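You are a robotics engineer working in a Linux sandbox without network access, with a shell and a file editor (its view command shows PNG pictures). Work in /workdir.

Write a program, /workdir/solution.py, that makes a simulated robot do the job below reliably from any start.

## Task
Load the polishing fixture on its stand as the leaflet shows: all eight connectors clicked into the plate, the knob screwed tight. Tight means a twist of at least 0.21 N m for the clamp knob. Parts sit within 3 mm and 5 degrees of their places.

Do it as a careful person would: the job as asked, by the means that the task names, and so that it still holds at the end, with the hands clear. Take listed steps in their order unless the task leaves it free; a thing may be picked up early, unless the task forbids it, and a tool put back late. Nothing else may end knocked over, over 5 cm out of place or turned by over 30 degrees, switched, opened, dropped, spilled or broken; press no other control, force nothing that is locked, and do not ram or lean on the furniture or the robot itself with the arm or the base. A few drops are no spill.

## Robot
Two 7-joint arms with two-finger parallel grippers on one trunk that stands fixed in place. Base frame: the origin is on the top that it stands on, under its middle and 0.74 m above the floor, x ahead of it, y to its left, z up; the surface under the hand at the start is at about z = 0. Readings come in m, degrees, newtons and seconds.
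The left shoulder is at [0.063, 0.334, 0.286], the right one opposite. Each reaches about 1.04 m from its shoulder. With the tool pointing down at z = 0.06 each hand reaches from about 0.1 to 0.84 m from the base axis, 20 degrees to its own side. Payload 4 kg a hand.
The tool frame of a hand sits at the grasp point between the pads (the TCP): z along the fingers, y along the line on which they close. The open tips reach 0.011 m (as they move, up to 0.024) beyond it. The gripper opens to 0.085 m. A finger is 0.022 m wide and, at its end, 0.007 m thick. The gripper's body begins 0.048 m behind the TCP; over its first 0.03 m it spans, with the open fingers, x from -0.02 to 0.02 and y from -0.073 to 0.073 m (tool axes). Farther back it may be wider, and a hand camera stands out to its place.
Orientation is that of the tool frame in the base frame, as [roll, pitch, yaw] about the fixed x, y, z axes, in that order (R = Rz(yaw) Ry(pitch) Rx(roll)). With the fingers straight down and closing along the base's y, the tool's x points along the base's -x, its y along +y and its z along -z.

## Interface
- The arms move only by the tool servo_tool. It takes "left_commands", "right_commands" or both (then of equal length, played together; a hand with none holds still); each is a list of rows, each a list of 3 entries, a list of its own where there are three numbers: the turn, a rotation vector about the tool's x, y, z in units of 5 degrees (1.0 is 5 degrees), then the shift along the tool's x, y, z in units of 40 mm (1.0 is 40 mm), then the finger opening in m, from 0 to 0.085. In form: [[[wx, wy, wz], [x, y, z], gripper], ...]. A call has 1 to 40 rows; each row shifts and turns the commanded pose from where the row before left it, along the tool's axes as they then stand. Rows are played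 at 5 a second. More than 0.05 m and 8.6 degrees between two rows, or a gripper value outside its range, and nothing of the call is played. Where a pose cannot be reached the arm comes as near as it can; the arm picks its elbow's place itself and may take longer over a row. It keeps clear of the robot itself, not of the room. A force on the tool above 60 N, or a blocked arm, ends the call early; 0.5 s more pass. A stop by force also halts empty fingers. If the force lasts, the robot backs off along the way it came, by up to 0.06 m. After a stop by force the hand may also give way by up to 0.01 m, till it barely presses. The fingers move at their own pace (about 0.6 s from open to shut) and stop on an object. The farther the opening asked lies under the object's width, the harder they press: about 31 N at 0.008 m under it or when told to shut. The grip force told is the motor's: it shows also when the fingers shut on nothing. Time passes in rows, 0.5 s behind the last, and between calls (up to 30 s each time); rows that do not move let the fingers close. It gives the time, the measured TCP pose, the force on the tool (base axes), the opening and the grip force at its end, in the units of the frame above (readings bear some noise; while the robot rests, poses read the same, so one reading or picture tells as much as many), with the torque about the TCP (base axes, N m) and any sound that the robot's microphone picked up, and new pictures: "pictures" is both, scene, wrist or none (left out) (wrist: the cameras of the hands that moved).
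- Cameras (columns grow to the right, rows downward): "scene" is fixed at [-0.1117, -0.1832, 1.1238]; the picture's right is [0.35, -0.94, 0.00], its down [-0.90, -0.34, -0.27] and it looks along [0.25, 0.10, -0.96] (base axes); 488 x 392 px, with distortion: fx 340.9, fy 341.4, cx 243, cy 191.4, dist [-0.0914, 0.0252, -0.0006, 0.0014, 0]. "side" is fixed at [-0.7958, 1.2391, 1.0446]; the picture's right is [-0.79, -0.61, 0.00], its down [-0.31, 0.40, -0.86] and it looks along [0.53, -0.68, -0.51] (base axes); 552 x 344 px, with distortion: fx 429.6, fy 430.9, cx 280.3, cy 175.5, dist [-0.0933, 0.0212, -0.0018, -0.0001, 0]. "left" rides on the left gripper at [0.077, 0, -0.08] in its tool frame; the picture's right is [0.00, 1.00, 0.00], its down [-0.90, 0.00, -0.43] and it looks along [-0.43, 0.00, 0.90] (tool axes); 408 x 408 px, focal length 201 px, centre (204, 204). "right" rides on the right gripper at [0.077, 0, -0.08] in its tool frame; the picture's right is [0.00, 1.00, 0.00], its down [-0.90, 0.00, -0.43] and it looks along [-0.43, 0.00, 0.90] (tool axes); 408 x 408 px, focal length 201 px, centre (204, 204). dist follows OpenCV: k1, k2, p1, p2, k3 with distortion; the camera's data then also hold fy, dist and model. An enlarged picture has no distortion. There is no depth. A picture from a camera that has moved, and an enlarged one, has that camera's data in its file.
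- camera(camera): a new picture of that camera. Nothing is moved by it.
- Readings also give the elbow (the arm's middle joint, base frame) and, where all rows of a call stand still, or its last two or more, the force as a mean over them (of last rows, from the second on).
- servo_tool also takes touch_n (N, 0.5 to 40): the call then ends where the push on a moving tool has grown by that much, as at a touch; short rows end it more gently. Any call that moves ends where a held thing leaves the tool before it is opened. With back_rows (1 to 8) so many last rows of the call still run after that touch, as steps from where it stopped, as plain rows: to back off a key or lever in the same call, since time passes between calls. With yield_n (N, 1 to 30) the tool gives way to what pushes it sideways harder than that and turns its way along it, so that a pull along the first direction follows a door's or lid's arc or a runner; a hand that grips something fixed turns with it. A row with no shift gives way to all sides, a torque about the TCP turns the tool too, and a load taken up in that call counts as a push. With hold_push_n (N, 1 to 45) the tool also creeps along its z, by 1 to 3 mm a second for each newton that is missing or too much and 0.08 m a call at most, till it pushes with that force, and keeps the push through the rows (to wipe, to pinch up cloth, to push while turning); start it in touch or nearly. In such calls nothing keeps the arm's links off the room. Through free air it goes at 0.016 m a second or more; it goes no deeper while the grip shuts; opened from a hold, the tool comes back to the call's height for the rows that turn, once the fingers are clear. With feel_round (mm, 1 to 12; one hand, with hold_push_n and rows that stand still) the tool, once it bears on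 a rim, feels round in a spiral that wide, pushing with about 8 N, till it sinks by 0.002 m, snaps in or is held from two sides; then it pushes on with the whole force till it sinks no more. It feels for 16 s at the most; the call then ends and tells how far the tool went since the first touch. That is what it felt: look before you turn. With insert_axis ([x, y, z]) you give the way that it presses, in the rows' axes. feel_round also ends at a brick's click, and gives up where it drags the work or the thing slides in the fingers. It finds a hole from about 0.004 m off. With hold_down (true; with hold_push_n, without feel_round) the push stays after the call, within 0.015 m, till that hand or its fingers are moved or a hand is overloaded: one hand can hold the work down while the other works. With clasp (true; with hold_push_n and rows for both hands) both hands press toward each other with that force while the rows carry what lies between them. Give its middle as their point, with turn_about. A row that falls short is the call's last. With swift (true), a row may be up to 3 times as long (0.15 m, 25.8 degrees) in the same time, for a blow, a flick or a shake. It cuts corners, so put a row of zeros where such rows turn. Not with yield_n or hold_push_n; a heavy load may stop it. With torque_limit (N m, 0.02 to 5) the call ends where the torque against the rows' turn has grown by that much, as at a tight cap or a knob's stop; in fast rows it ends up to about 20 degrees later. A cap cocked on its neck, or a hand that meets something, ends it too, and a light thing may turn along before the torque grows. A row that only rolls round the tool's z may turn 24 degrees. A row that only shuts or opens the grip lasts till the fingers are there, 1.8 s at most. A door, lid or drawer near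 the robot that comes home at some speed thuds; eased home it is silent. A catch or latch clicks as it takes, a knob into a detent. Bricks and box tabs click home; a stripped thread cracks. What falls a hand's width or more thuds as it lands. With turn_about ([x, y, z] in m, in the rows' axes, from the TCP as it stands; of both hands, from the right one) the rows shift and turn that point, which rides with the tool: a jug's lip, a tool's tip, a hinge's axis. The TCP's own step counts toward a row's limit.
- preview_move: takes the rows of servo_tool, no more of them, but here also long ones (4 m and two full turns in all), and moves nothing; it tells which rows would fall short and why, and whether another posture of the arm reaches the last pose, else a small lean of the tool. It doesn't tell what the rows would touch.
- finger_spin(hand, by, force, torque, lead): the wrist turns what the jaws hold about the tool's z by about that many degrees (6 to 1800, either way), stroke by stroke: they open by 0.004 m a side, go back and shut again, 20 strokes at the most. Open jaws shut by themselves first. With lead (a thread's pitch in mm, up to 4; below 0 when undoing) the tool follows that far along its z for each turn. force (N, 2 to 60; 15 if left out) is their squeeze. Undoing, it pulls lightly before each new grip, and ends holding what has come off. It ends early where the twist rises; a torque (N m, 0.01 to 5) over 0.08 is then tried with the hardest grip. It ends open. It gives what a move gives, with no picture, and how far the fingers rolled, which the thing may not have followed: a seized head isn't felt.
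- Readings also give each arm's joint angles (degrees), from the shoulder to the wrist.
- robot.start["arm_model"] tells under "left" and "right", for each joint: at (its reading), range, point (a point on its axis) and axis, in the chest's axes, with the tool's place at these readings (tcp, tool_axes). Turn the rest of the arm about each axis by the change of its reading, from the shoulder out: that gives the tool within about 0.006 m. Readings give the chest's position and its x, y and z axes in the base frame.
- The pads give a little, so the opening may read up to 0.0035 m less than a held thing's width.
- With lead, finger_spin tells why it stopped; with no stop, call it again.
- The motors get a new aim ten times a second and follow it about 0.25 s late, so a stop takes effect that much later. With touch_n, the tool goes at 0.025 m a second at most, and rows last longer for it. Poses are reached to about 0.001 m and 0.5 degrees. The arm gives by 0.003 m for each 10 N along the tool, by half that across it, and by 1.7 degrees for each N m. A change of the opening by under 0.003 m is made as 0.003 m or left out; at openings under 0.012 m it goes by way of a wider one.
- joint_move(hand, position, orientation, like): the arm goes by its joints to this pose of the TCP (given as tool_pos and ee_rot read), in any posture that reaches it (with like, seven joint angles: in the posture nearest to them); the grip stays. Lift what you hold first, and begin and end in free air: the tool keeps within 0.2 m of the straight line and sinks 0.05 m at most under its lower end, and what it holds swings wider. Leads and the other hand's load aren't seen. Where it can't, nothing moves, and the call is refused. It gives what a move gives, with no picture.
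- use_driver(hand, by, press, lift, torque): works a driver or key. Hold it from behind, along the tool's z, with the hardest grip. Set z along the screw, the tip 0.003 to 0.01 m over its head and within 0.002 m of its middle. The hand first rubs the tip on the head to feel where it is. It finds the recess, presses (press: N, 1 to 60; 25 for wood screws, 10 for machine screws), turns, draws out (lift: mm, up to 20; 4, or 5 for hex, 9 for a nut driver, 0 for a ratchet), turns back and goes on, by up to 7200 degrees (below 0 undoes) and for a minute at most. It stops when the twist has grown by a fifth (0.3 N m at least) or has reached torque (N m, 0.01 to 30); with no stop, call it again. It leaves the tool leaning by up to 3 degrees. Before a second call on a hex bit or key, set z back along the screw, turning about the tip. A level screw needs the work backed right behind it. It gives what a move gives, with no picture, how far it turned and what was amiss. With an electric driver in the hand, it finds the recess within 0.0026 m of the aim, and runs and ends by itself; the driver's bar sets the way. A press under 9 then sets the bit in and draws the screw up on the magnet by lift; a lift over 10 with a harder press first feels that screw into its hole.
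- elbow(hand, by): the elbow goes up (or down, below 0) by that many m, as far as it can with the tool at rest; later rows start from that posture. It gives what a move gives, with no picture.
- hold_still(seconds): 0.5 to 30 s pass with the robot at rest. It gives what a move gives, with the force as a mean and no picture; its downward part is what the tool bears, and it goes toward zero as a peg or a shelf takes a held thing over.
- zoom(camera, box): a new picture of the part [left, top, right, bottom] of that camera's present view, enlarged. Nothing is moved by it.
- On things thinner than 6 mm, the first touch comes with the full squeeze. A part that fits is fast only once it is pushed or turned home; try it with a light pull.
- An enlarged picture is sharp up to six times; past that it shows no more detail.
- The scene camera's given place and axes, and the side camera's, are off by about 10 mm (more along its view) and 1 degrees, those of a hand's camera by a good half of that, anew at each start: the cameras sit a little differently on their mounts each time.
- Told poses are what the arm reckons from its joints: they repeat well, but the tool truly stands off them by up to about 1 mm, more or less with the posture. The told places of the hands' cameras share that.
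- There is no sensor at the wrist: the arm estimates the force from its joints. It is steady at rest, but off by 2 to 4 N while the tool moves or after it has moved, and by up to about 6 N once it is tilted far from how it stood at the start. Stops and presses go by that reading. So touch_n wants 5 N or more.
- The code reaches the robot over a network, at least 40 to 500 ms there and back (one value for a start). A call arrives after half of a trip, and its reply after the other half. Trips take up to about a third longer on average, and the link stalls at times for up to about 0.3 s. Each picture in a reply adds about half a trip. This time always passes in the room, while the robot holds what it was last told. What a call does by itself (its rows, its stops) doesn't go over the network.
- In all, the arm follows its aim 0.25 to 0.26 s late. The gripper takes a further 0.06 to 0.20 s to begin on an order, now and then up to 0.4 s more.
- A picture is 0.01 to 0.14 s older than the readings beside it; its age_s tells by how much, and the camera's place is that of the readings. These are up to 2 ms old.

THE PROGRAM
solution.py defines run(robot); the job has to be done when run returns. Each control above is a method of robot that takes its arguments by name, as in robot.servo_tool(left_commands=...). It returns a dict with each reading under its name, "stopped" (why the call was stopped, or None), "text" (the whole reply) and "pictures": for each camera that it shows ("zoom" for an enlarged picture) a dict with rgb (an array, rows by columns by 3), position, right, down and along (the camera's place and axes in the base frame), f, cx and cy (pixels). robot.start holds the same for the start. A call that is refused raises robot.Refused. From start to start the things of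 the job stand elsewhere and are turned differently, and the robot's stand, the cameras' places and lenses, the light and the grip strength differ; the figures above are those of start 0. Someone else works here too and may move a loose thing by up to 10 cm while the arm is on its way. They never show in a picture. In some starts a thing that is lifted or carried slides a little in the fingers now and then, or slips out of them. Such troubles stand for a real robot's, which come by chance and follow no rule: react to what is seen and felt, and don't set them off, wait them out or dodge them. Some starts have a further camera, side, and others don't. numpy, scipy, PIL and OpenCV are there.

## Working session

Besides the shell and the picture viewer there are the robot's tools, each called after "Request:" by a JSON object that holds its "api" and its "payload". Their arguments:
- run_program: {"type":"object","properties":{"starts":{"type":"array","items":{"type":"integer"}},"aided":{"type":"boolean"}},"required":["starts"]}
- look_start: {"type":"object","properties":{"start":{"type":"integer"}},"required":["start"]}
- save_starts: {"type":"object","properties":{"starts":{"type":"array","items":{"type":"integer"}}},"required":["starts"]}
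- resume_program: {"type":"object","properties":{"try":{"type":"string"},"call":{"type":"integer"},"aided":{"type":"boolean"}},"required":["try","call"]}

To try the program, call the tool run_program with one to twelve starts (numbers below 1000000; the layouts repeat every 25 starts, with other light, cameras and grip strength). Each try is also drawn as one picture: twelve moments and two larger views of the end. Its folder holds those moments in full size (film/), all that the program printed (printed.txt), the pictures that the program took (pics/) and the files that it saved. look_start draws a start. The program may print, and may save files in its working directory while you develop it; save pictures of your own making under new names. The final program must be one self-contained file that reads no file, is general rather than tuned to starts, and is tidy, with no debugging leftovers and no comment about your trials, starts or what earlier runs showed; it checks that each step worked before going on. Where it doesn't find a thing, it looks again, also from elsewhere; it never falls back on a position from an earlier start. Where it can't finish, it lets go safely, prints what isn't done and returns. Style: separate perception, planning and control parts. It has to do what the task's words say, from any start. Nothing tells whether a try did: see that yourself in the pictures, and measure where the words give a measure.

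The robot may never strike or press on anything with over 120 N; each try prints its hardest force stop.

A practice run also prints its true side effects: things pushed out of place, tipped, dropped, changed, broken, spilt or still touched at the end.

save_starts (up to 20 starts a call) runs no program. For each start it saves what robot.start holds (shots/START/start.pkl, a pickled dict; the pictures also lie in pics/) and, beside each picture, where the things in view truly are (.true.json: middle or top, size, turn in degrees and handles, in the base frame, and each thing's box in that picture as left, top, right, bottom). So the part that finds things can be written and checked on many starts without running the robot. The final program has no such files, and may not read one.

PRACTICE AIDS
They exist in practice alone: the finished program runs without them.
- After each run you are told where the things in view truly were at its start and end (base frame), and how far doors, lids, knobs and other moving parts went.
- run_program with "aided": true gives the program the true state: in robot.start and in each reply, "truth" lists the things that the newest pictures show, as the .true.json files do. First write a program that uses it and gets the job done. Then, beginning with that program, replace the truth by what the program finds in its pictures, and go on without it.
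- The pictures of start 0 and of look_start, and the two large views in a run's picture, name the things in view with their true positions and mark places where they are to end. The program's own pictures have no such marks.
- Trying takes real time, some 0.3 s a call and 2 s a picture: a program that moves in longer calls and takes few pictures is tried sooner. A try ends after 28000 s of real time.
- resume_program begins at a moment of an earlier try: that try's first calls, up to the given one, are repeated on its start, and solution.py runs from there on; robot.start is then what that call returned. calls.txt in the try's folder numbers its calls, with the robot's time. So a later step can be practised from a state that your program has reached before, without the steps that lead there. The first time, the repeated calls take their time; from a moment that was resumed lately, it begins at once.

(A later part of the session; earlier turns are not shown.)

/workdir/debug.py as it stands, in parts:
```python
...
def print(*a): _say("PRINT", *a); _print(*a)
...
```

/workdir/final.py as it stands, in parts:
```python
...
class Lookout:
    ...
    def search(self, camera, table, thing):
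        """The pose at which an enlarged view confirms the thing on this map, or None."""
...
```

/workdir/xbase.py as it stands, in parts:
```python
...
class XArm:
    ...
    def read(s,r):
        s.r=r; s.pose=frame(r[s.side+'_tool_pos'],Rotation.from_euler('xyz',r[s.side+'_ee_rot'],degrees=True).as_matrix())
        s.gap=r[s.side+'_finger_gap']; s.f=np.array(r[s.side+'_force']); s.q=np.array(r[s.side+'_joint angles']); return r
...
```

```bash
cd /workdir; sed -n 504,560p runs/044_start28/debug.txt | cut -c1-210; echo ......; sed -n 828,876p runs/044_start28/debug.txt | cut -c1-210
```

```text
[501 t828] PRINT Setback: the connector doesn't find its socket.
[501 t828] PRINT EXP too many setbacks in a row
[501 t828] TRUTH [([0.081, 0.19, 0.028], 180.0, 0), ([0.297, -0.022, 0.173], 0.0, 3)] [([0.166, -0.113], -86.0), ([0.326, -0.189], -88.0)]
[502 t836]   servo r {'touch_n': 9} [259.3 158.3 182.1] F[-0.8  1.3  0.2] g8.1   
[503 t845]   servo r {'touch_n': 9} [261.1 159.3  37.6] F[-0.4  1.2  2.1] g8.1 TOUCH  
[504 t846]   servo r  [261.1 159.2  37.5] F[-0.5  1.5  1.4] g16.8   
[505 t848]   servo r  [260.5 159.  170.6] F[-0.5  0.3 -0.4] g16.8   
[505 t848] PICK connector right (0, (0, 0)) c0 [258.53 159.18  -0.61]
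[506 t853]   joint r  [258.  158.5 185.3] F[1.1 0.3 1.1] g16.8 dq3 q[ 78.  35.  17.  82. -10.  64.  30.]   
[508 t853]   fit#169 connector [259.7  157.89  -0.61] d[ 1.17 -1.29  0.  ] y90.2 s0.55/1.00
[510 t856]   servo r  [258.8 157.5  94.3] F[-0.7 -0.8  0.8] g16.8   
[511 t856]   fit#170 connector [259.46 158.48  -0.61] d[-0.24  0.59 -0.  ] y91.0 s0.54/1.00
[512 t860]   servo r {'touch_n': 9} [258.2 158.8  40.5] F[-0.4  1.8 -0.2] g16.8   
[513 t861]   servo r  [258.2 158.7  40.5] F[-0.3  1.8 -0.4] g8.7   
[514 t864]   servo r  [258.6 158.7 184.8] F[-1.1  1.4  0. ] g8.7   
[514 t864] PLACE connector right (0, (0, 0)) c3 [273.8   43.55  33.5 ] 
[515 t866]   joint r  [273.5  43.6 185.8] F[-0.4  0.7 -0.2] g8.7 dq2 q[ 59.  24.  -2. 100.   1.  56.  29.]   
[516 t866]   held#171 connector d[-0.06 -0.43 -0.  ] r[-0.04 -0.   -0.03] s0.46/0.54 at [273.04  43.09 144.68]
[516 t866]   fit#171 polishing plate [254.31  -1.09  30.92] d[-1.1  -0.3   0.92] y89.8 s0.94/0.78
[518 t868]   servo r  [273.3  44.1  98.3] F[ 0.4  1.7 -1. ] g8.7   
[519 t868]   held#172 connector d[0.1  0.15 0.  ] r[ 0.28 -0.   -0.  ] s0.45/0.63 at [272.99  43.68  57.18]
[519 t868]   fit#172 polishing plate [254.64  -0.47  30.68] d[0.34 0.62 0.68] y89.9 s1.00/0.48
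[520 t870]   servo r  [273.3  44.1  91.3] F[ 0.9 -0.5 -0.1] g8.7   
[521 t871]   servo r {'touch_n': 8} [273.3  44.6  84. ] F[-1.5  0.2  0.6] g8.7 TOUCH  
[522 t889]   servo r {'hold_push_n': 9, 'feel_round': 3} [273.7  44.1  81.5] F[-0.8  3.3  7.8] g8.7  ['the right tool went since the first touch: [0.0006, -0.0007, -0.0024]'] 
[523 t890]   servo r  [274.1  41.3 182.6] F[-0.1  1.  -0.7] g8.7   
[523 t890] PRINT Setback: the connector doesn't find its socket.
[523 t890] PLACE connector right (0, (0, 0)) c2 [273.13  43.83  33.68] 
[524 t891]   joint r  [272.9  44.7 185.5] F[-0.3  1.5 -0.2] g8.7 dq2 q[ 59.  24.  -2. 100.   1.  56.  28.]   
[525 t891]   held#173 connector d[-1.98 -0.34 -0.  ] r[-0.01  0.   -0.01] s0.36/0.63 at [272.52  42.31 144.38]
[525 t891]   fit#173 polishing plate [255.07  -0.54  30.91] d[ 0.42 -0.07  0.91] y89.3 s0.98/0.77
[526 t893]   servo r  [272.7  44.6 226.3] F[-0.7 -0.1 -0.3] g8.7   
[527 t893]   held#174 connector d[-1.58  0.03 -0.  ] r[ 0.04  0.   -0.01] s0.26/0.52 at [272.63  42.6  185.18]
[527 t893]   fit#174 polishing plate [254.81  -0.17  31.06] d[-0.26  0.37  1.06] y89.2 s0.94/0.93
[528 t895]   servo r  [273.7  44.7 186.4] F[-1.  -0.3  0. ] g8.7   
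[530 t897]   servo r  [274.3  44.7  99.5] F[0.2 0.1 0.9] g8.7   
[531 t897]   held#175 connector d[-0.75  0.42  0.  ] r[ 0.01 -0.    0.02] s0.42/0.50 at [274.61  43.46  58.38]
[531 t897]   fit#175 polishing plate [254.79   0.18  30.87] d[-0.01  0.35  0.87] y89.3 s1.00/0.48
[532 t898]   servo r  [277.7  45.2  97.3] F[-1.1  0.8  0.5] g8.7   
[533 t900]   servo r {'touch_n': 7} [278.   46.   82.3] F[3.  0.5 0.6] g8.7 TOUCH  
[534 t901]   servo r  [277.9  45.3  93.9] F[0.9 0.2 0.9] g8.7   
[535 t901]   held#176 connector d[-0.75  0.23 -0.07] r[-0.04  3.    0.04] s0.50/0.44 at [278.44  45.28  55.54]
[535 t901]   fit#176 polishing plate [254.97   0.18  30.58] d[ 0.18 -0.    0.58] y89.3 s1.00/0.41
[536 t902]   servo r  [274.1  46.3  88.3] F[-0.6  0.4  0.8] g8.7   
[537 t904]   servo r {'touch_n': 8} [273.7  46.2  81.7] F[0.1 1.8 0. ] g8.7 TOUCH  
[538 t922]   servo r {'hold_push_n': 9, 'feel_round': 3} [271.7  42.9  80.2] F[ 4.6 -2.8  9.8] g9.2  ['the right tool went since the first touch: [-0.0021, -0.0033, -0.0013]'] 
[539 t924]   servo r  [268.1  43.8 181.9] F[1.  1.3 0.7] g9.2   
[539 t924] PRINT Setback: the connector doesn't find its socket.
[539 t924] PLACE connector right (0, (0, 0)) c0 [273.9   44.29  33.58] 
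[540 t924]   joint r  [273.   46.2 183.4] F[0.6 0.2 0.1] g9.2 dq2 q[60. 26. -2. 97.  3. 60. 26.]   
[541 t924]   held#177 connector d[-0.5  -0.44  0.03] r[-0.09  0.   -0.03] s0.50/0.52 at [273.12  43.48 145.1 ]
[541 t924]   fit#177 polishing plate [254.34  -1.18  30.69] d[-0.63 -1.36  0.69] y90.4 s0.92/0.84
[543 t927]   servo r  [272.8  45.9  95.6] F[0.8 0.1 1.1] g9.2   
[544 t927]   held#178 connector d[ 0.55  0.45 -0.03] r[ 0.16  0.   -0.03] s0.56/0.50 at [273.42  43.67  57.31]
[544 t927]   fit#178 polishing plate [254.5   -0.97  30.6 ] d[0.16 0.21 0.6 ] y90.4 s1.00/0.48
[545 t928]   servo r  [276.3  45.8  94.3] F[1.  0.5 0.6] g9.2   
[546 t930]   servo r {'touch_n': 7} [276.4  46.1  80.5] F[-0.3  1.   1.8] g8.7 TOUCH  
......
[818 t1391]   servo r  [161.  -51.2  49.1] F[-0.1  0.1  0.4] g8.7   
[819 t1393]   servo r  [160.8 -50.8 186.1] F[-0.7  2.1 -1.8] g8.7   
[819 t1393] PLACE connector right (90, (0, 0)) c4 [210.75 -17.17  33.56] 
[820 t1394]   joint r  [210.9 -17.1 186.5] F[-0.8  0.9  0.5] g8.7 dq1 q[ 28.  20. -46. 114.  18.  53.  96.]   
[821 t1394]   held#302 connector d[-0.1   0.02  0.  ] r[ 0.   -0.    0.01] s0.63/0.47 at [211.14 -17.08 145.06]
[821 t1394]   fit#302 polishing plate [255.52   0.13  31.01] d[ 0.27 -0.71  1.01] y89.3 s0.98/0.81
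[823 t1397]   servo r  [210.6 -17.5  99.5] F[-0.5  0.8  0.7] g8.7   
[824 t1397]   held#303 connector d[ 0.11  0.01 -0.  ] r[ 0.01 -0.    0.01] s0.63/0.47 at [210.73 -17.47  58.06]
[824 t1397]   fit#303 polishing plate [255.14   0.32  30.8 ] d[-0.37  0.19  0.8 ] y89.4 s1.00/0.55
[825 t1398]   servo r  [210.5 -17.4  91.6] F[1.3 1.9 0.5] g8.7   
[826 t1400]   servo r {'touch_n': 8} [210.2 -17.6  80.5] F[ 0.8  2.1 -0.8] g8.7 TOUCH  
[827 t1401]   servo r  [210.3 -17.6  79.2] F[-1.   0.6  7.7] g8.7   
[828 t1402]   servo r  [210.3 -17.5  78.4] F[-2.5  0.3 10.4] g8.7   
[829 t1403]   servo r  [210.2 -17.6  77.8] F[-1.6 -0.2 12.3] g8.7   
[830 t1404]   servo r  [210.2 -17.7  75.5] F[-2.8 -0.5 11.9] g8.7   
[831 t1404]   servo r  [210.3 -17.8  74.1] F[-4.6  0.3 13.8] g8.7  ['heard: snap'] 
[832 t1405]   servo r  [210.3 -17.7  74.2] F[ 0.1 -0.7 -1.9] g8.7   
[833 t1407]   servo r  [210.4 -17.4  75.4] F[ 0.1  0.7 -0.2] g16.8   
[834 t1409]   servo r  [209.9 -17.2 187.3] F[-0.8  0.9 -0.7] g16.8   
[835 t1409] PICK connector right (90, (0, 0)) c5 [164.13 -92.66   7.66]
[836 t1412]   joint r  [164.2 -92.5 186.4] F[-1.5 -0.7  1.1] g16.8 dq1 q[ 23.   6. -46. 127.   6.  48. 111.]   
[838 t1412]   fit#306 connector holder [ 166.24 -113.69   -0.12] d[ 0.56 -0.09 -0.12] y94.3 s0.85/1.00
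[840 t1414]   servo r  [164.5 -92.7  95.4] F[-0.3  0.2 -0.1] g16.8   
[841 t1414]   fit#307 connector holder [ 165.82 -113.71   -0.38] d[-0.42 -0.02 -0.38] y94.3 s0.64/1.00
[842 t1417]   servo r {'touch_n': 9} [164.1 -92.9  48.5] F[0.3 1.4 0. ] g16.8   
[843 t1418]   servo r  [164.  -93.1  48.3] F[-0.1  1.5  0.1] g8.7   
[844 t1420]   servo r  [163.7 -92.6 185.4] F[-0.4  1.1 -0.9] g8.7   
[844 t1420] PLACE connector right (90, (0, 0)) c4 [210.99  19.14  33.8 ] 
[845 t1422]   joint r  [211.5  19.1 185.8] F[-1.2  0.5  0.3] g8.7 dq1 q[ 52.  19. -19. 109.   8.  53. 105.]   
[846 t1422]   held#308 connector d[ 0.23  0.   -0.  ] r[-0.01 -0.    0.02] s0.63/0.47 at [211.6   19.15 145.12]
[846 t1422]   fit#308 polishing plate [255.45  -0.19  31.01] d[ 0.3  -0.51  1.01] y89.3 s0.95/0.83
[848 t1425]   servo r  [210.6  18.8  98.4] F[-0.6  2.9  0.5] g8.7   
[849 t1425]   held#309 connector d[ 0.08  0.   -0.  ] r[-0.08 -0.    0.03] s0.63/0.47 at [210.55  18.85  57.72]
[849 t1425]   fit#309 polishing plate [254.68   0.1   30.79] d[-0.77  0.29  0.79] y89.4 s0.97/0.52
[850 t1426]   servo r  [210.8  19.4  91.5] F[-0.6  1.5  0.6] g8.7   
[851 t1428]   servo r {'touch_n': 8} [210.5  18.6  77.3] F[-0.6  1.  -2.9] g8.7 TOUCH  
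[852 t1430]   servo r  [210.6  18.7  77.3] F[-2.3  1.6  9.6] g8.7   
[853 t1431]   servo r  [210.6  19.1  74.5] F[-3.2  2.7  9.1] g8.7  ['heard: snap'] 
[854 t1432]   servo r  [210.5  19.2  74.6] F[-0.9  0.8 -2.3] g8.7   
[855 t1433]   servo r  [210.7  18.9  75.6] F[-2.7  0.7 -0.7] g16.8   
[856 t1435]   servo r  [210.2  19.2 187.2] F[-0.1  2.2  0.9] g16.8   
[857 t1435] PICK connector right (0, (-15, 6)) c0 [ 167.41 -134.65    7.62]
[858 t1441]   joint r  [ 167.4 -133.7  187.4] F[-0.5 -0.4 -0.8] g16.8 dq2 q[ 71.   9.   2. 124.   7.  60.  21.]   
[860 t1441]   fit#312 connector holder [ 165.51 -114.54   -0.  ] d[-0.32 -0.83 -0.  ] y94.3 s0.90/1.00
[862 t1443]   servo r  [ 166.9 -135.7   96.8] F[ 0.3  1.7 -1.5] g16.8   
[863 t1443]   fit#313 connector holder [ 165.52 -114.02   -0.25] d[ 0.01  0.52 -0.25] y94.3 s0.88/1.00
[864 t1446]   servo r {'touch_n': 9} [ 166.9 -134.    50.3] F[-0.3  0.5 -1.6] g16.8   
[865 t1447]   servo r  [ 166.9 -134.1   50.2] F[-0.3  0.5 -1.8] g8.1   
[866 t1450]   servo r  [ 166.7 -134.5  187.2] F[-1.  -0.2 -0.5] g8.1   
```

```bash
cd /workdir; cat > t_gap.py <<'E'
import re,glob,collections
res=collections.defaultdict(collections.Counter)
for f in sorted(glob.glob('runs/0[34]*_start*/debug.txt')):
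    L=open(f).read().split('\n')
    for i,l in enumerate(L):
        m=re.search(r'PICK connector \w+ \((\d+), \((-?\d+), (-?\d+)\)\) c\d+ \[\s*(\S+)\s+(\S+)\s+(\S+)\s*\]',l)
        if m:
            z=float(m.group(6))
            for j in range(i+1,min(i+25,len(L))):
                if 'PRINT' in L[j] or 'PICK' in L[j]: break
                if 'PLACE' in L[j]:
                    g=re.search(r' g([\d.]+)',L[j-1])
                    if g: res[(int(m.group(1))%180,'holder' if z>5 else 'mat')][g.group(1)]+=1
                    break
for k,v in res.items(): print(k,sorted(v.items()))
E
python3 t_gap.py; cat src/g_plan.py
```

```text
(0, 'holder') [('5.3', 1), ('5.8', 1), ('7.9', 27), ('8.0', 78), ('8.1', 46), ('8.2', 19)]
(90, 'holder') [('8.6', 4), ('8.7', 32), ('8.8', 61), ('8.9', 15), ('9.0', 26), ('9.2', 6)]
(90, 'mat') [('8.1', 2), ('8.6', 4), ('8.7', 11), ('8.8', 18), ('8.9', 6), ('9.0', 7), ('9.1', 1), ('9.2', 4)]
(0, 'mat') [('7.9', 5), ('8.0', 12), ('8.1', 2), ('8.2', 4), ('8.7', 3)]


PATH_MARGIN = 15 * MM
MOST_LEAN, BENT = 35, 10
DICE = np.random.default_rng(0)


def line_points(start, end, step=2.5):
    return np.linspace(start, end, int(np.abs(end - start).max() / step) + 2)


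def wrist_bend(joints):
    """How far the wrist is bent, up to what is enough: with a straight wrist, the robot finds no way to a stop."""
    return min(abs(joints[5]), BENT)


class PathSearch:
    """Joint paths with room to spare, by two trees that grow towards each other."""

    def __init__(self, space, gap, load, start, end):
        self.space, self.gap, self.load = space, gap, load
        self.ends = np.array([start, end])
        self.spare = space.room(self.ends, gap, load) - MM

    def free(self, joints):
        """Near its ends, a path may have as little room as they have.

        The wrist stays bent while it carries a part, and a heavy part mustn't be tipped far.
        """
        distances = np.abs(joints[:, None] - self.ends).max(axis=2)
        margin = np.minimum(PATH_MARGIN, np.min(self.spare + distances * 0.4 * MM, axis=1))
        free = self.space.room(joints, self.gap, self.load) >= margin
        if self.load:
            free &= joints[:, 5] * np.sign(self.ends[0, 5]) > BENT / 2
        if self.load and self.load[0] is not CONNECTOR:
            poses = self.space.kinematics.forward(np.vstack([self.ends, joints]))[0] @ self.load[1]
            leans = np.array([lean_of(pose) for pose in poses])
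            free &= leans[2:] < leans[:2].max() + MOST_LEAN
        return free

    def clear(self, start, end):
        points = line_points(start, end)
        return self.free(points[::5]).all() and self.free(points).all()

    def grow(self, tree, aim, most):
        """Grow the tree from its nearest node towards the aim; tells whether it got there."""
        path = min(tree, key=lambda path: np.linalg.norm(path[-1] - aim))
        points = line_points(path[-1], aim)
        reached = np.append(self.free(points[:most]), False).argmin()
        if reached > 2 or reached == len(points):
            tree.append(path + [points[reached - 1]])
        return reached == len(points)

    def shortened(self, path):
        for _ in range(3):
            thirds = [np.linspace(start, end, 3, endpoint=False) for start, end in zip(path, path[1:])]
            points = np.vstack([*thirds, path[-1]])[::-1]
            path, index = [points[0]], 0
            while index < len(points) - 1:
                stops = [k for k in range(index + 2, len(points))
                         if wrist_bend(points[k]) == BENT or k == len(points) - 1]
                index = next((k for k in reversed(stops) if self.clear(points[index], points[k])), index + 1)
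                path.append(points[index])
        return path[::-1]

    def find(self, rounds=400):
        start, end = self.ends
        if self.clear(start, end):
            return [start, end]
        trees = [[[start]], [[end]]]
        low, high = self.space.kinematics.limits.T + [[4], [-4]]
        for count in range(rounds):
            one, other = trees[count % 2], trees[1 - count % 2]
            aim = start + DICE.random() * (end - start) + DICE.normal(0, min(15 + count / 2, 70), 7)
            self.grow(one, np.clip(aim, low, high), 16)
            if self.grow(other, one[-1][-1], None):
                return self.shortened(trees[0][-1] + trees[1][-1][-2::-1])
        return None


def in_legs(kinematics, path):
    """The path's stops, with more of them where the tool would stray far from the straight line or swing wide."""
    stops = []
    for start, end in zip(path, path[1:]):
        tools = kinematics.forward(np.linspace(start, end, 13))[0]
        track, ups = tools[:, :3, 3], tools[:, 2, :3]
        strays = np.linalg.norm(track - np.linspace(track[0], track[-1], 13), axis=1).max() > 0.16
        sinks = track[:, 2].min() < track[[0, -1], 2].min() - 0.035
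        swings = (ups @ ups[[0, -1]].T).max(axis=1).min() < 0.68
        middle = max((start + share * (end - start) for share in (0.5, 0.35, 0.65)), key=wrist_bend)
        stops += in_legs(kinematics, [start, middle, end]) if strays or sinks or swings else [end]
    return stops


@dataclass(frozen=True)
class Grasp:
    """The tool's pose in the frame of a part, and the fingers' gap when they hold the part and when they pass it.

    Grasps of one way hold the part alike, but for a turn that leaves it looking the same.
    One with slack may be tried with that much less room than others need.
    """
    way: tuple
    pose: np.ndarray
    width: float
    opening: float
    cost: float = 0
    slack: float = 0


@dataclass(frozen=True)
class Grip:
    """How a kind is held, in mm: its widths along y and x, the height of the fingertips over its bottom,
    and how much wider than it the fingers open."""
    widths: tuple
    tips: float
    spare: float

    def grasp(self, yaw, hold, period):
        """A hold is the fingers' tilt, and how many mm off their middle they take the part: at the lower corner."""
        turn, width = pointing_down(yaw, hold[0]), self.widths[yaw // 90 % len(self.widths)] * MM
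        on_tips = hold[1] * MM, 0, finger_reach(width)
        pose = frame((self.tips + 2.5 * abs(turn[2, 0])) * MM * UP - turn @ on_tips, turn)
        return Grasp((yaw % (period or 1), hold), pose, width, (max(self.widths) + self.spare) * MM, HOLD_COSTS[hold])

    def grasps(self, period):
        yaws = range(0, 360, 15 if len(self.widths) == 1 else 90)
        return [self.grasp(yaw, hold, period) for yaw in yaws for hold in HOLD_COSTS]


GRIPS = {PLATE: Grip((12,), 41, 24), CONNECTOR: Grip((8, 9), 16, 8), GUIDE: Grip((30,), 8, 14),
         LARGE_RING: Grip((56,), 4, 14), SMALL_RING: Grip((42,), 3.5, 14), KNOB: Grip((32,), 3.5, 14)}
HOLD_COSTS = {(0, 0): 0, (15, -6): 6, (-15, 6): 8, (30, -6): 14, (-30, 6): 26, (45, -6): 28, (0, -6): 27, (0, 6): 27}
TIP_GRASPS = Grip((5,), 45, 9).grasps(0)
HOVER = 0.145
ARM_CHANGE_COST = 7
LYING, FALLEN_LEAN = frame((27 * MM, 0, 4 * MM), turning((0, -90, 0))), 20


def is_fallen(part):
    return part.kind is CONNECTOR and part.carrier is None and lean_of(part.pose) > FALLEN_LEAN


def lying_on(spots):
    """Seats in which a connector lies on these spots, pointing either way."""
    return [Thing(CONNECTOR, spot.pose @ upright(0, 0, 0, yaw) @ LYING) for spot in spots for yaw in (0, 180)]


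def side_grasps(tilt, along):
    """Grasps across a lying connector: the fingers begin this many mm from its foot."""
    turn, width = pointing_down(180 * (tilt > 0), tilt), 8 * MM
    tips = np.array([1 + 11 * abs(turn[0, 0]), 0, along + 11 * abs(turn[2, 0])]) * MM
    pose = frame(tips - turn[:, 2] * finger_reach(width), turn)
    return [Grasp((tilt, along), upright(0, 0, 0, roll) @ pose, width, 17 * MM) for roll in range(0, 360, 90)]


def end_grasps(tilt, aside):
    """Grasps on the two ends of a lying connector, this many mm off the middle of the pads."""
    turn, length = turning((0, 0, tilt)) @ np.array([[0, 0, -1], [1, 0, 0], [0, -1, 0]]), CONNECTOR.size[2] * MM
    tips, opening = np.array([1 + 11 * abs(turn[0, 0]), aside, 0]) * MM + length / 2 * UP, length + 8 * MM
    pose = frame(tips - turn[:, 2] * finger_reach(opening), turn)
    return [Grasp((tilt, aside, yaw), upright(0, 0, 0, roll) @ pose @ upright(0, 0, 0, yaw), length, opening)
            for roll in range(0, 360, 90) for yaw in (0, 180)]


RIGHTING_WAYS = [(-35, 3), (52, 3), (62, 3)]
SHIFTING_WAYS = [(-55, 3), (-75, 3), (-90, 3), (90, 3), (-120, 3), (120, 3), (-105, 12), (75, 12),
                 (-70, 22), (-95, 22), (100, 22), (-125, 22), (-85, -10), (95, -10)]
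END_WAYS = [(0, 0), (0, -8), (0, 8), (20, -7), (-20, 7)]
FALLEN_GRASPS = [grasp for way in RIGHTING_WAYS + SHIFTING_WAYS for grasp in side_grasps(*way)]
FREEING_GRASPS = [replace(grasp, slack=2.5 * MM) for way in END_WAYS for grasp in end_grasps(*way)]
PRESS_WAYS = list(itertools.product(range(0, 360, 45), (0, 30, -30, 45), (10, 22, 38), (0, -4, 4)))
DRAG_STEPS, LONGEST_DRAG = np.arange(0, 91, 5) * MM, 45 * MM


def presses(part):
    """Grasps in which the shut fingers bear on a lying connector, some mm from its foot and off its middle.

    Tilted fingers bear with an edge, which had best lie across it. The costs vary by chance, so that a grasp
    that slides off isn't tried over and over.
    """
    axis, grasps = np.degrees(np.arctan2(part.pose[1, 2], part.pose[0, 2])), []
    for yaw, tilt, along, aside in PRESS_WAYS:
        turn = pointing_down(axis + yaw, tilt)
        spot = apply(part.pose, along * MM * UP) + (aside * heading(axis + 90) + 2 * UP) * MM
        pose = inverse(part.pose) @ frame(spot - turn @ (-9 * MM * np.sign(tilt), 0, finger_reach(0)), turn)
        risk = (abs(aside) + along / 10) * (1 + 3 * bool(tilt) * heading(yaw)[1] ** 2)
        grasps.append(Grasp((yaw, tilt, along, aside), pose, 0, 0, abs(tilt) / 2 + risk + 6 * DICE.random(), 1.5 * MM))
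    return grasps


def can_seat(kind, grasp):
    """The knob is spun about the tool's axis, so it has to be held straight."""
    return kind is not KNOB or grasp.way[1] == (0, 0)


def is_seatable(held):
    """Whether a part that may have slid is still held well enough to be pushed or screwed home."""
    if held.kind is CONNECTOR:
        tips = apply(inverse(held.place), [(side * 6 * MM, 0, finger_reach(8 * MM)) for side in (-1, 1)])
        return 12 * MM < tips[:, 2].min() < 23.5 * MM and np.hypot(*tips[:, :2].mean(axis=0)) < 8 * MM
    return held.kind is not KNOB or (lean_of(held.place) > 177 and np.hypot(*held.place[:2, 3]) < 2 * MM)


def rise_over(pose):
    """How far a part is lifted from this pose before it travels."""
    return max(HOVER - pose[2, 3], 0.06)


@dataclass
class Stance:
    """A way to come down on a part or a seat: the grasp, the joint angles above it and the cost."""
    target: Thing
    grasp: Grasp
    joints: np.ndarray
    cost: float


@dataclass
class Transfer:
    arm: object
    pick: Stance
    place: Stance
    cost: float


def stances(space, targets, grasps, shunned):
    """The few cheapest stances for each target, grasp and side to which the wrist bends, but for the shunned ones."""
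    keys = [(target, grasp) for target in targets for grasp in grasps if target.pose[2] @ grasp.pose[:, 2] < -0.4]
    if not keys:
        return []
    tools = np.array([target.pose @ grasp.pose for target, grasp in keys])
    backs = np.outer([rise_over(target.pose) for target, _ in keys], UP)
    costs, joints = space.approaches(tools, backs, grasps[0].opening, grasps[0].slack)
    for posture in shunned:
        costs[np.abs(joints - posture).max(axis=2) < 20] = np.inf
    costs, joints = costs.reshape(len(keys), 2, -1), joints.reshape(len(keys), 2, -1, 7)
    ranks = np.argsort(np.argsort(costs))
    return [Stance(*keys[at[0]], joints[at], costs[at]) for at in zip(*np.nonzero((ranks < 4) & np.isfinite(costs)))]


def pair_up(arm, picks, places, extra):
    """The cheapest transfer for each pair of part and seat that one grasp can join, with the wrist bent to one side."""
    def table(group):
        rows = [(id(one.target), ways.index(one.grasp.way), one.joints, one.cost) for one in group]
        return [np.array(column) for column in zip(*rows)]

    if not picks or not places:
        return []
    ways = list({one.grasp.way for one in picks + places})
    parts, part_ways, above, costs = table(picks)
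    seats, seat_ways, above_seat, seat_costs = table(places)
    costs = costs + travel_time(arm.joints, above) + [pick.grasp.cost + extra for pick in picks]
    rows, columns = np.nonzero((part_ways[:, None] == seat_ways) & (np.outer(above[:, 5], above_seat[:, 5]) > 0))
    totals = costs[rows] + seat_costs[columns] + travel_time(above[rows], above_seat[columns])
    order = np.argsort(totals)
    firsts = np.unique(np.column_stack([parts[rows], seats[columns]])[order], axis=0, return_index=True)[1]
    return [Transfer(arm, picks[rows[k]], places[columns[k]], totals[k]) for k in order[firsts]]


def cheapest(transfers, part=None, seat=None):
    fitting = [one for one in transfers if part in (None, one.pick.target) and seat in (None, one.place.target)]
    return min(fitting, key=lambda transfer: transfer.cost, default=None)


REST = np.array([-55, -10, 0, 95, 0, 70, 0.0])
REGRASP_COST = 60


class Planner:
    """Chooses hands, grasps and paths. Of an arm it reads the kinematics, joints, gap and shunned postures."""

    def __init__(self, world, arms):
        self.world, self.arms = world, arms

    def other(self, arm):
        return next(other for other in self.arms if other is not arm)

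    def obstacles(self, without=(), seats=()):
        things = [thing for thing in [*self.world.things, *seats]
                  if thing not in without and thing.carrier not in self.arms]
        walls = [] if self.world.partition is None else [moved_balls(self.world.partition, PARTITION)]
        return np.vstack([MAST, *walls, *[moved_balls(thing.pose, BODIES[thing.kind]) for thing in things]])

    def clutter(self, without, height):
        """The obstacles and the arms' columns, up to this height."""
        obstacles = np.vstack([self.obstacles(without), *[column_balls(arm.kinematics) for arm in self.arms]])
        return obstacles[obstacles[:, 2] < height]

    def space(self, arm, without=(), seats=(), other_joints=REST, floor=0.0):
        other = arm_balls(self.other(arm).kinematics, other_joints, self.other(arm).gap)
        return Space(arm.kinematics, np.vstack([self.obstacles(without, seats), other]), floor)

    def picks(self, arm, parts, grasps):
        return [stance for part in parts for stance in stances(self.space(arm, [part]), [part], grasps, arm.shunned)]

    def places(self, arm, seats, grasps, part):
        """Each seat in the fixture is taken to be the last of them that is filled."""
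        if not any(seat.carrier for seat in seats):
            return stances(self.space(arm, [part]), seats, grasps, arm.shunned)
        return [stance for seat in seats
                for stance in stances(self.space(arm, [seat, part], seats), [seat], grasps, arm.shunned)]

    def transfers(self, parts, seats, grasps, busy):
        found = []
        for arm in self.arms:
            picks = self.picks(arm, parts, grasps)
            ways = {pick.grasp.way for pick in picks}
            places = self.places(arm, seats, [grasp for grasp in grasps if grasp.way in ways], parts[0])
            found += pair_up(arm, picks, places, ARM_CHANGE_COST * (arm is not busy))
        return found

    def free_spots(self, kind, near, count=8):
        """Seats on the bare mat, near a pose and well away from everything."""
        obstacles, steps = self.clutter([], 0.3), np.arange(-0.36, 0.37, 0.02)
        spots = near[:2, 3] + np.array(list(itertools.product(steps, steps)))
        mat = self.world.mat.astype(np.float32)
        room = np.array([min(np.min(np.linalg.norm(obstacles[:, :2] - spot, axis=1) - obstacles[:, 3]),
                             cv2.pointPolygonTest(mat, tuple(spot), True) - 0.04) for spot in spots]) - kind.radius
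        merit = np.where(room > 0.03, np.minimum(room, 0.06) - 0.15 * np.hypot(*(spots - near[:2, 3]).T), -np.inf)
        seats, yaws = [], [0] if kind.is_round else range(0, 180, 45)
        for _ in range(count):
            if np.isfinite(merit.max()):
                spot = spots[merit.argmax()]
                seats += [Thing(kind, upright(*spot, 0, yaw_of(near) + yaw)) for yaw in yaws]
                merit[np.hypot(*(spots - spot).T) < 0.07] = -np.inf
        return seats

    def by_way_of(self, spots, part, seats, grasps, busy):
        """The first half of a transfer that changes its grasp or its hand at one of the free spots."""
        there, onward = [], []
        seating = [grasp for grasp in grasps if can_seat(part.kind, grasp)]
        for arm in self.arms:
            at_spots = self.places(arm, spots, grasps, part)
            there += pair_up(arm, self.picks(arm, [part], grasps), at_spots, ARM_CHANGE_COST * (arm is not busy))
            onward += pair_up(arm, at_spots, self.places(arm, seats, seating, part), 0)
        halves = [(cheapest(there, seat=spot), cheapest(onward, part=spot)) for spot in spots]
        return cheapest([replace(one, cost=one.cost + other.cost) for one, other in halves if one and other])

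    def roomier_spots(self, part):
        """The spots to which a lying connector can be slid, brushing things at most, and the room that it gains.

        Things count as the wider the taller they are, as the hand is.
        """
        obstacles, gains = self.clutter([part], 0.12), {}
        shadows = obstacles * (1, 1, 0, 1) + np.outer(obstacles[:, 2], (0, 0, 0, 0.3))
        for angle in range(0, 360, 15):
            poses = np.array([shifted(part.pose, step * heading(angle)) for step in DRAG_STEPS])
            rooms, hand_rooms = body_room(poses, CONNECTOR, obstacles), load_room(poses, CONNECTOR, shadows, -FAR)
            brushing = np.maximum.accumulate(np.maximum(min(rooms[0], 0) - rooms, 0))
            merits = np.where(brushing > 6 * MM, 0, hand_rooms - hand_rooms[0] - brushing - DRAG_STEPS / 20)
            if merits.max() > 2 * MM:
                gains[Thing(CONNECTOR, poses[merits.argmax()])] = merits.max()
        return gains

    def dragging(self, part, busy):
        """The transfer that slides a connector which lies flat on the mat towards more room, best to be grasped in."""
        if apply(part.pose, np.outer((0, 55), UP) * MM)[:, 2].max() > 7 * MM:
            return None
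        gains, merits = self.roomier_spots(part), {}
        for spot in sorted(gains, key=gains.get)[-4:]:
            way = (spot.pose - part.pose)[:3, 3]
            stop = Thing(CONNECTOR, shifted(part.pose, unit(way) * min(np.linalg.norm(way), LONGEST_DRAG)))
            can_be_grasped = any(self.places(arm, [spot], FALLEN_GRASPS, part) for arm in self.arms)
            merits[stop] = gains[spot] / MM + 20 * can_be_grasped
        transfers = self.transfers([part], list(merits), presses(part), busy)
        return min(transfers, key=lambda transfer: transfer.cost - merits[transfer.place.target], default=None)

    def righting(self, part, busy):
        """The transfer that stands a fallen connector on a free spot, or else gets it to where that can be done."""
        standing = self.free_spots(CONNECTOR, upright(*part.pose[:2, 3]))
        lying = lying_on(standing)
        return (cheapest(self.transfers([part], standing, FALLEN_GRASPS, busy))
                or self.by_way_of(lying, part, standing, FALLEN_GRASPS, busy)
                or self.dragging(part, busy)
                or cheapest(self.transfers([part], lying, FREEING_GRASPS, busy)))

    def matching(self, parts, seats, busy):
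        """Match the parts to the seats, and give the cheapest transfer that brings one of them on."""
        kind = parts[0].kind
        grasps = GRIPS[kind].grasps(kind.period)
        direct = self.transfers(parts, seats, [grasp for grasp in grasps if can_seat(kind, grasp)], busy)
        best = [[cheapest(direct, part, seat) for seat in seats] for part in parts]
        costs = np.array([[one.cost if one else REGRASP_COST for one in row] for row in best])
        for row, column in sorted(zip(*linear_sum_assignment(costs)), key=lambda pair: costs[pair]):
            part, seat, transfer = parts[row], seats[column], best[row][column]
            transfer = transfer or self.by_way_of(self.free_spots(kind, seat.pose), part, [seat], grasps, busy)
            if transfer:
                return transfer
        return cheapest(direct)

    def plucking(self, parts, busy):
        """The transfer that lifts a connector which stands astray by the tip of its boot, to a free spot."""
        astray = [part for part in parts if part.kind is CONNECTOR and part.carrier is None]
        return cheapest([transfer for part in astray
                         for transfer in self.transfers([part], self.free_spots(CONNECTOR, part.pose), TIP_GRASPS, busy)])

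    def next_transfer(self, parts, seats, busy):
        """A fallen connector is stood up first; if it is hemmed in, the others make room for it."""
        for part in filter(is_fallen, parts):
            if transfer := self.righting(part, busy):
                return transfer
        standing = [part for part in parts if not is_fallen(part)]
        return (self.matching(standing, seats, busy) or self.plucking(standing, busy)) if standing else None

    def onward(self, arm, part, grasp, seats):
        """The cheapest stance that sets down a part as it is held now: in one of the seats, or else on a free spot."""
        def at(targets, period):
            turns = [upright(0, 0, 0, yaw) for yaw in range(0, 360, period or 15)]
            grasps = [replace(grasp, pose=turn @ inverse(part.place)) for turn in turns]
            return [one for one in self.places(arm, targets, grasps, part) if one.joints[5] * arm.joints[5] > 0]

        found = at(seats, part.kind.period) if is_seatable(part) else []
        if not found:
            spots = self.free_spots(part.kind, upright(*part.pose[:2, 3]))
            found = at(spots, part.kind.period) or at(lying_on(spots) if part.kind is CONNECTOR else [], 90)
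        return min(found, key=lambda stance: stance.cost + travel_time(arm.joints, stance.joints), default=None)

    def floor(self):
        """How high the hand travels: over all parts, and over everything while the bench isn't known."""
        return 0.35 if self.world.partition is None else 0.105

    def viewpoint(self, point, busy, tried):
        """An arm and joint angles from which its camera looks down on the point, best far from the tried places."""
        turns = [pointing_down(yaw, tilt) for yaw in range(0, 360, 30) for tilt in (0, 20, -15)]
        heights = self.floor() + np.array([0.17, 0.27])
        sights = [(turn, turn @ SIGHT_LINE[:3, 2], height) for turn in turns for height in heights]
        tools = np.array([frame(point - sight * height / -sight[2] - turn @ SIGHT_LINE[:3, 3], turn)
                          for turn, sight, height in sights])
        eyes, best = (tools @ SIGHT_LINE)[:, None, :2, 3], (np.inf, None)
        sameness = sum(np.exp(-np.sum((eyes - eye[:2]) ** 2, axis=2) / 0.1 ** 2) for eye in tried)
        for arm in self.arms:
            space = self.space(arm, floor=self.floor() + 0.02)
            costs, joints = space.approaches(tools, np.zeros((len(tools), 3)), arm.gap)
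            costs += travel_time(arm.joints, joints) + ARM_CHANGE_COST * (arm is not busy) + 8 * sameness
            for posture in arm.shunned:
                costs[np.abs(joints - posture).max(axis=2) < 20] = np.inf
            if costs.min() < best[0]:
                best = costs.min(), (arm, joints[np.unravel_index(costs.argmin(), costs.shape)])
        return best[1]

    def path(self, arm, goal):
        """Stops on the way to the goal's joint angles, or None."""
        load = next(((thing.kind, thing.place) for thing in self.world.on(arm)), None)
        space = self.space(arm, other_joints=self.other(arm).joints, floor=self.floor())
        path = PathSearch(space, arm.gap, load, arm.joints, goal).find()
        return path and in_legs(arm.kinematics, path)
```

```bash
cd /workdir; grep -l "g5\.[38] " runs/0[34]*_start*/debug.txt; for f in $(grep -l "g5\.[38] " runs/0[34]*_start*/debug.txt); do echo == $f; n=$(grep -n "g5\.[38] " $f | head -1 | cut -d: -f1); sed -n "$((n-9)),$((n+22))p" $f | cut -c1-170; done | head -120; cat exp_drop4.py
```

```text
runs/044_start14/debug.txt
runs/044_start3/debug.txt
== runs/044_start14/debug.txt
[434 t632]   servo l  [ 206.1 -262.    74.6] F[-0.2  1.  10.9] g8.6   
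[435 t633]   servo l  [ 206.1 -262.    74.6] F[ 0.7  1.5 -0.5] g16.9   
[436 t635]   servo l  [ 205.9 -259.6  177.9] F[ 0.8 -0.8  0.5] g16.9   
[437 t635] PICK connector left (0, (0, 0)) c0 [ 178.31 -214.97    8.  ]
[438 t666]   joint l  [ 178.9 -214.9  215. ] F[ 1.2 -1.  -1. ] g16.9 dq0 q[ 78.  38.  -0.  70.   0.  72. -75.]   
[440 t666]   fit#147 connector [ 178.63 -214.68    8.  ] d[ 0.32  0.29 -0.  ] y35.4 s0.75/1.00
[442 t668]   servo l  [ 178.5 -215.3  124.7] F[ 0.5  0.9 -0.5] g14.0   
[443 t668]   fit#148 connector [ 178.19 -214.75    8.  ] d[-0.44 -0.07  0.  ] y39.0 s0.67/1.00
[444 t672]   servo l {'touch_n': 9} [ 177.7 -215.1   77.2] F[-1.2  0.5  0.9] g13.7   
[445 t673]   servo l  [ 177.7 -215.2   77.6] F[-1.2  0.5  1.3] g5.8   
[446 t675]   servo l  [ 178.  -214.5  215.6] F[ 1.1  0.1 -0.5] g5.8   
[446 t675] PLACE connector left (0, (0, 0)) c0 [ 118.31 -154.97    0.  ] STAGE
[447 t676]   joint l  [ 117.8 -155.2  215.9] F[ 0.6 -0.3  0.3] g5.8 dq1 q[ 82.  29.  -1.  85.   1.  66. -81.]   
[448 t676]   held#149 connector d[-0.11 -0.38 -0.  ] r[ 0.65 -0.   -0.  ] s0.83/0.97 at [ 118.16 -154.48  146.3 ]
[450 t679]   servo l  [ 118.1 -154.7   83.5] F[0.5 0.  0.1] g5.8   
[451 t679]   held#150 connector d[-0.03  0.   -0.  ] r[ 0.34  0.   -0.01] s0.74/0.97 at [ 118.49 -155.07   13.9 ]
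[452 t681]   servo l  [ 118.2 -154.    76.4] F[1.2 1.6 1.7] g5.8   
[453 t682]   servo l {'touch_n': 9} [ 118.1 -154.7   69.6] F[ 0.2  0.3 -0.2] g5.8 TOUCH  
[454 t684]   servo l  [ 118.  -154.6   69.5] F[ 0.2  0.  -1.2] g14.0   
[455 t686]   servo l  [ 118.8 -154.1  214.8] F[ 0.4 -1.2 -2.1] g14.0   
[456 t686]   fit#151 connector [ 118.64 -154.91   -0.  ] d[ 0.33  0.06 -0.  ] y27.2 s0.82/1.00
[456 t686] PICK connector left (90, (0, 0)) c1 [ 118.64 -154.91   -0.  ]
[457 t689]   joint l  [ 119.2 -155.2  186.1] F[ 0.4 -0.8  0. ] g14.0 dq2 q[ 57.  38. -43.  87.  27.  66. -43.]   
[459 t689]   fit#153 connector [ 118.14 -155.62   -0.  ] d[-0.5  -0.71  0.  ] y31.2 s0.64/1.00
[461 t692]   servo l  [ 117.7 -155.2   94.3] F[ 1.7 -2.4 -1. ] g16.9   
[462 t692]   fit#154 connector [ 117.6  -155.55   -0.  ] d[-0.54  0.06 -0.  ] y31.2 s0.59/1.00
[463 t695]   servo l {'touch_n': 9} [ 117.3 -155.8   40.7] F[-0.1  0.3  0.6] g16.9   
[464 t696]   servo l  [ 117.3 -155.7   40.9] F[-0.2  0.2  0.9] g8.6   
[465 t699]   servo l  [ 117.2 -155.   185.5] F[ 0.   1.3 -0.6] g8.6   
[465 t699] PLACE connector left (90, (0, 0)) c4 [ 231.81 -288.13   33.71] 
[466 t704]   joint l  [ 231.9 -288.6  185.2] F[ 0.3 -0.1 -0.2] g8.6 dq1 q[  74.   52.   -1.   47.    1.   81. -119.]   
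[467 t704]   held#155 connector d[-0.11 -0.23 -0.  ] r[ 0.01  0.   -0.01] s0.55/0.51 at [ 231.73 -288.44  144.3 ]
== runs/044_start3/debug.txt
[368 t561]   servo r  [236.8  43.9  76.3] F[ 0.  -0.2 -2.9] g8.1   
[369 t562]   servo r  [236.9  43.8  77.7] F[ 0.9  0.  -1.1] g16.7   
[370 t564]   servo r  [236.3  43.9 189.9] F[-1.5 -0.7 -0.7] g16.7   
[371 t564] PICK connector right (0, (0, 0)) c2 [210.51 -34.13  41.07]
[372 t596]   joint r  [210.3 -34.4 214.6] F[-0.4  0.3 -0.2] g16.7 dq2 q[  82.   10.   22.  115.   -4.   56. -152.]   
[374 t596]   fit#135 connector [210.8  -34.15  41.07] d[ 0.3  -0.02  0.  ] y100.1 s0.83/1.00
[376 t599]   servo r  [210.8 -33.5 157.6] F[-0.9  0.7 -0.1] g13.9   
[377 t599]   fit#136 connector [210.64 -34.42  41.07] d[-0.17 -0.28  0.  ] y100.2 s0.83/1.00
[378 t602]   servo r {'touch_n': 9} [210.7 -34.1 110.8] F[-1.   0.3  0.8] g13.9   
[379 t604]   servo r  [210.8 -33.9 110.7] F[-0.8  0.3  0.9] g5.3   
[380 t605]   servo r  [210.5 -34.2 214.6] F[-0.6  0.8 -0.4] g5.3   
[380 t605] PLACE connector right (0, (0, 0)) c0 [ 70.51 105.87   0.  ] STAGE
[381 t607]   joint r  [ 69.8 105.9 214.5] F[-0.5  0.  -0.7] g5.3 dq0 q[  89.   22.    0.   96.   -0.   62. -137.]   
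[382 t607]   held#137 connector d[-0.29 -0.09 -0.53] r[-0.01 -3.   -0.24] s0.72/0.98 at [ 70.11 105.36 145.4 ]
[383 t609]   servo r  [ 70.7 105.8 255.3] F[ 0.2  0.7 -1.5] g5.3   
[384 t609]   held#138 connector d[-0.28 -0.11 -0.53] r[ 0.11 -3.   -0.25] s0.72/0.98 at [ 71.12 105.52 186.2 ]
[385 t610]   servo r  [ 70.5 106.1 214.3] F[-1.9  0.3 -0.6] g5.3   
[385 t610] PRINT Setback: the connector has slid in the fingers.
[385 t610] PLACE connector right (0, (0, 0)) c0 [130.92  65.82   0.  ] STAGE
[386 t612]   joint r  [129.   69.5 213.8] F[-0.8  0.8 -1.7] g5.3 dq0 q[  81.   20.   -0.  100.    2.   62. -143.]   
[387 t612]   held#139 connector d[ 1.26 -0.04 -2.44] r[-0.13 -0.    0.02] s0.67/0.98 at [131.3   65.05 147.31]
[388 t614]   servo r  [128.8  68.9 253.9] F[-0.3 -0.2 -2. ] g5.3   
[389 t614]   held#140 connector d[ 0.1   0.17 -2.5 ] r[-0.44 -0.    0.17] s0.57/0.98 at [130.36  65.37 187.41]
[390 t615]   servo r  [128.8  69.4 213.2] F[ 0.  -0.4  0.3] g5.3   
[390 t615] PRINT Setback: the connector has slid in the fingers.
[390 t615] PLACE connector right (0, (0, 0)) c0 [130.42  65.77   0.  ] STAGE
[391 t615]   held#141 connector d[ 1.15 -0.1   0.06] r[ 0.06  0.   -0.01] s0.67/0.98 at [131.07  64.81 146.72]
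[393 t618]   servo r  [127.4  70.6  79.5] F[-1.   0.1 -0.3] g5.3   
[394 t618]   held#142 connector d[-0.01  0.06 -0.  ] r[0.06 0.   0.02] s0.74/0.98 at [130.44  66.19  13.04]
[395 t620]   servo r  [127.2  70.3  73.7] F[-1.   0.6  0.9] g5.3   
[396 t621]   servo r {'touch_n': 9} [127.6  70.1  69.5] F[-1.3  0.   1.1] g5.3 TOUCH  
[397 t623]   servo r  [127.8  70.2  69.4] F[-0.8  0.3  0.4] g13.9   

MOST_TRIES = 20
def _truth(robot, near):
    r = robot._r.camera(camera="scene")
    c = [t for t in r.get("truth", []) if "connector" in t["name"] and "holder" not in t["name"] and (t["tilt"] > 3 or not (.034 < t["centre"][2] < .038 or .059 < t["centre"][2] < .063))]
    _say("TRUTH", [(t["centre"], t["yaw"], t["tilt"]) for t in c], [(t["centre"][:2], t["yaw"]) for t in r.get("truth", []) if "holder" in t["name"]])
def _run(robot):
    job = Job(robot); job.lookout.survey(); W = job.world; P = job.planner; H = job.handler
    rng = np.random.default_rng(int(round(W.one(PLATE).pose[0, 3] * 1e3)) + 77); done = []; place = H.place; drag = H.drag
    def dropping(arm, stance):
        part = H.held
        if part.kind is CONNECTOR and part not in done and stance.target.carrier:
            done.append(part)
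            if len(done) in (2, 4, 7):
                way = (stance.target.pose - part.pose)[:3, 3] * (1, 1, 0)
                arm.move(shifted(arm.aim, way * rng.uniform(.1, .85) + heading(rng.random() * 360) * .008))
                _say("DROP", part.pose[:3, 3] / MM)
                arm.set_fingers(0.02); arm.set_fingers(0.0); _truth(robot, part.pose)
                H.check_grip(arm)
        place(arm, stance)
    def dragging(*a):
        try: drag(*a)
        finally: _truth(robot, None)
    H.place = dropping; H.drag = dragging
    for step in leaflet_steps(W)[:3]:
        while True:
            try: job.work_through(step); break
            except Failure as e:
                print("EXP", e); parts, seats = step.open_ends()
                bad = [p for p in parts if p.carrier is None or p in W.lost] or parts
                _truth(robot, None); W.lost.clear(); step.parts.remove(bad[0]); step.seats.remove(seats[0])
                if H.held: H.put_down(job.pilot.busy)
    job.stand_down()
```

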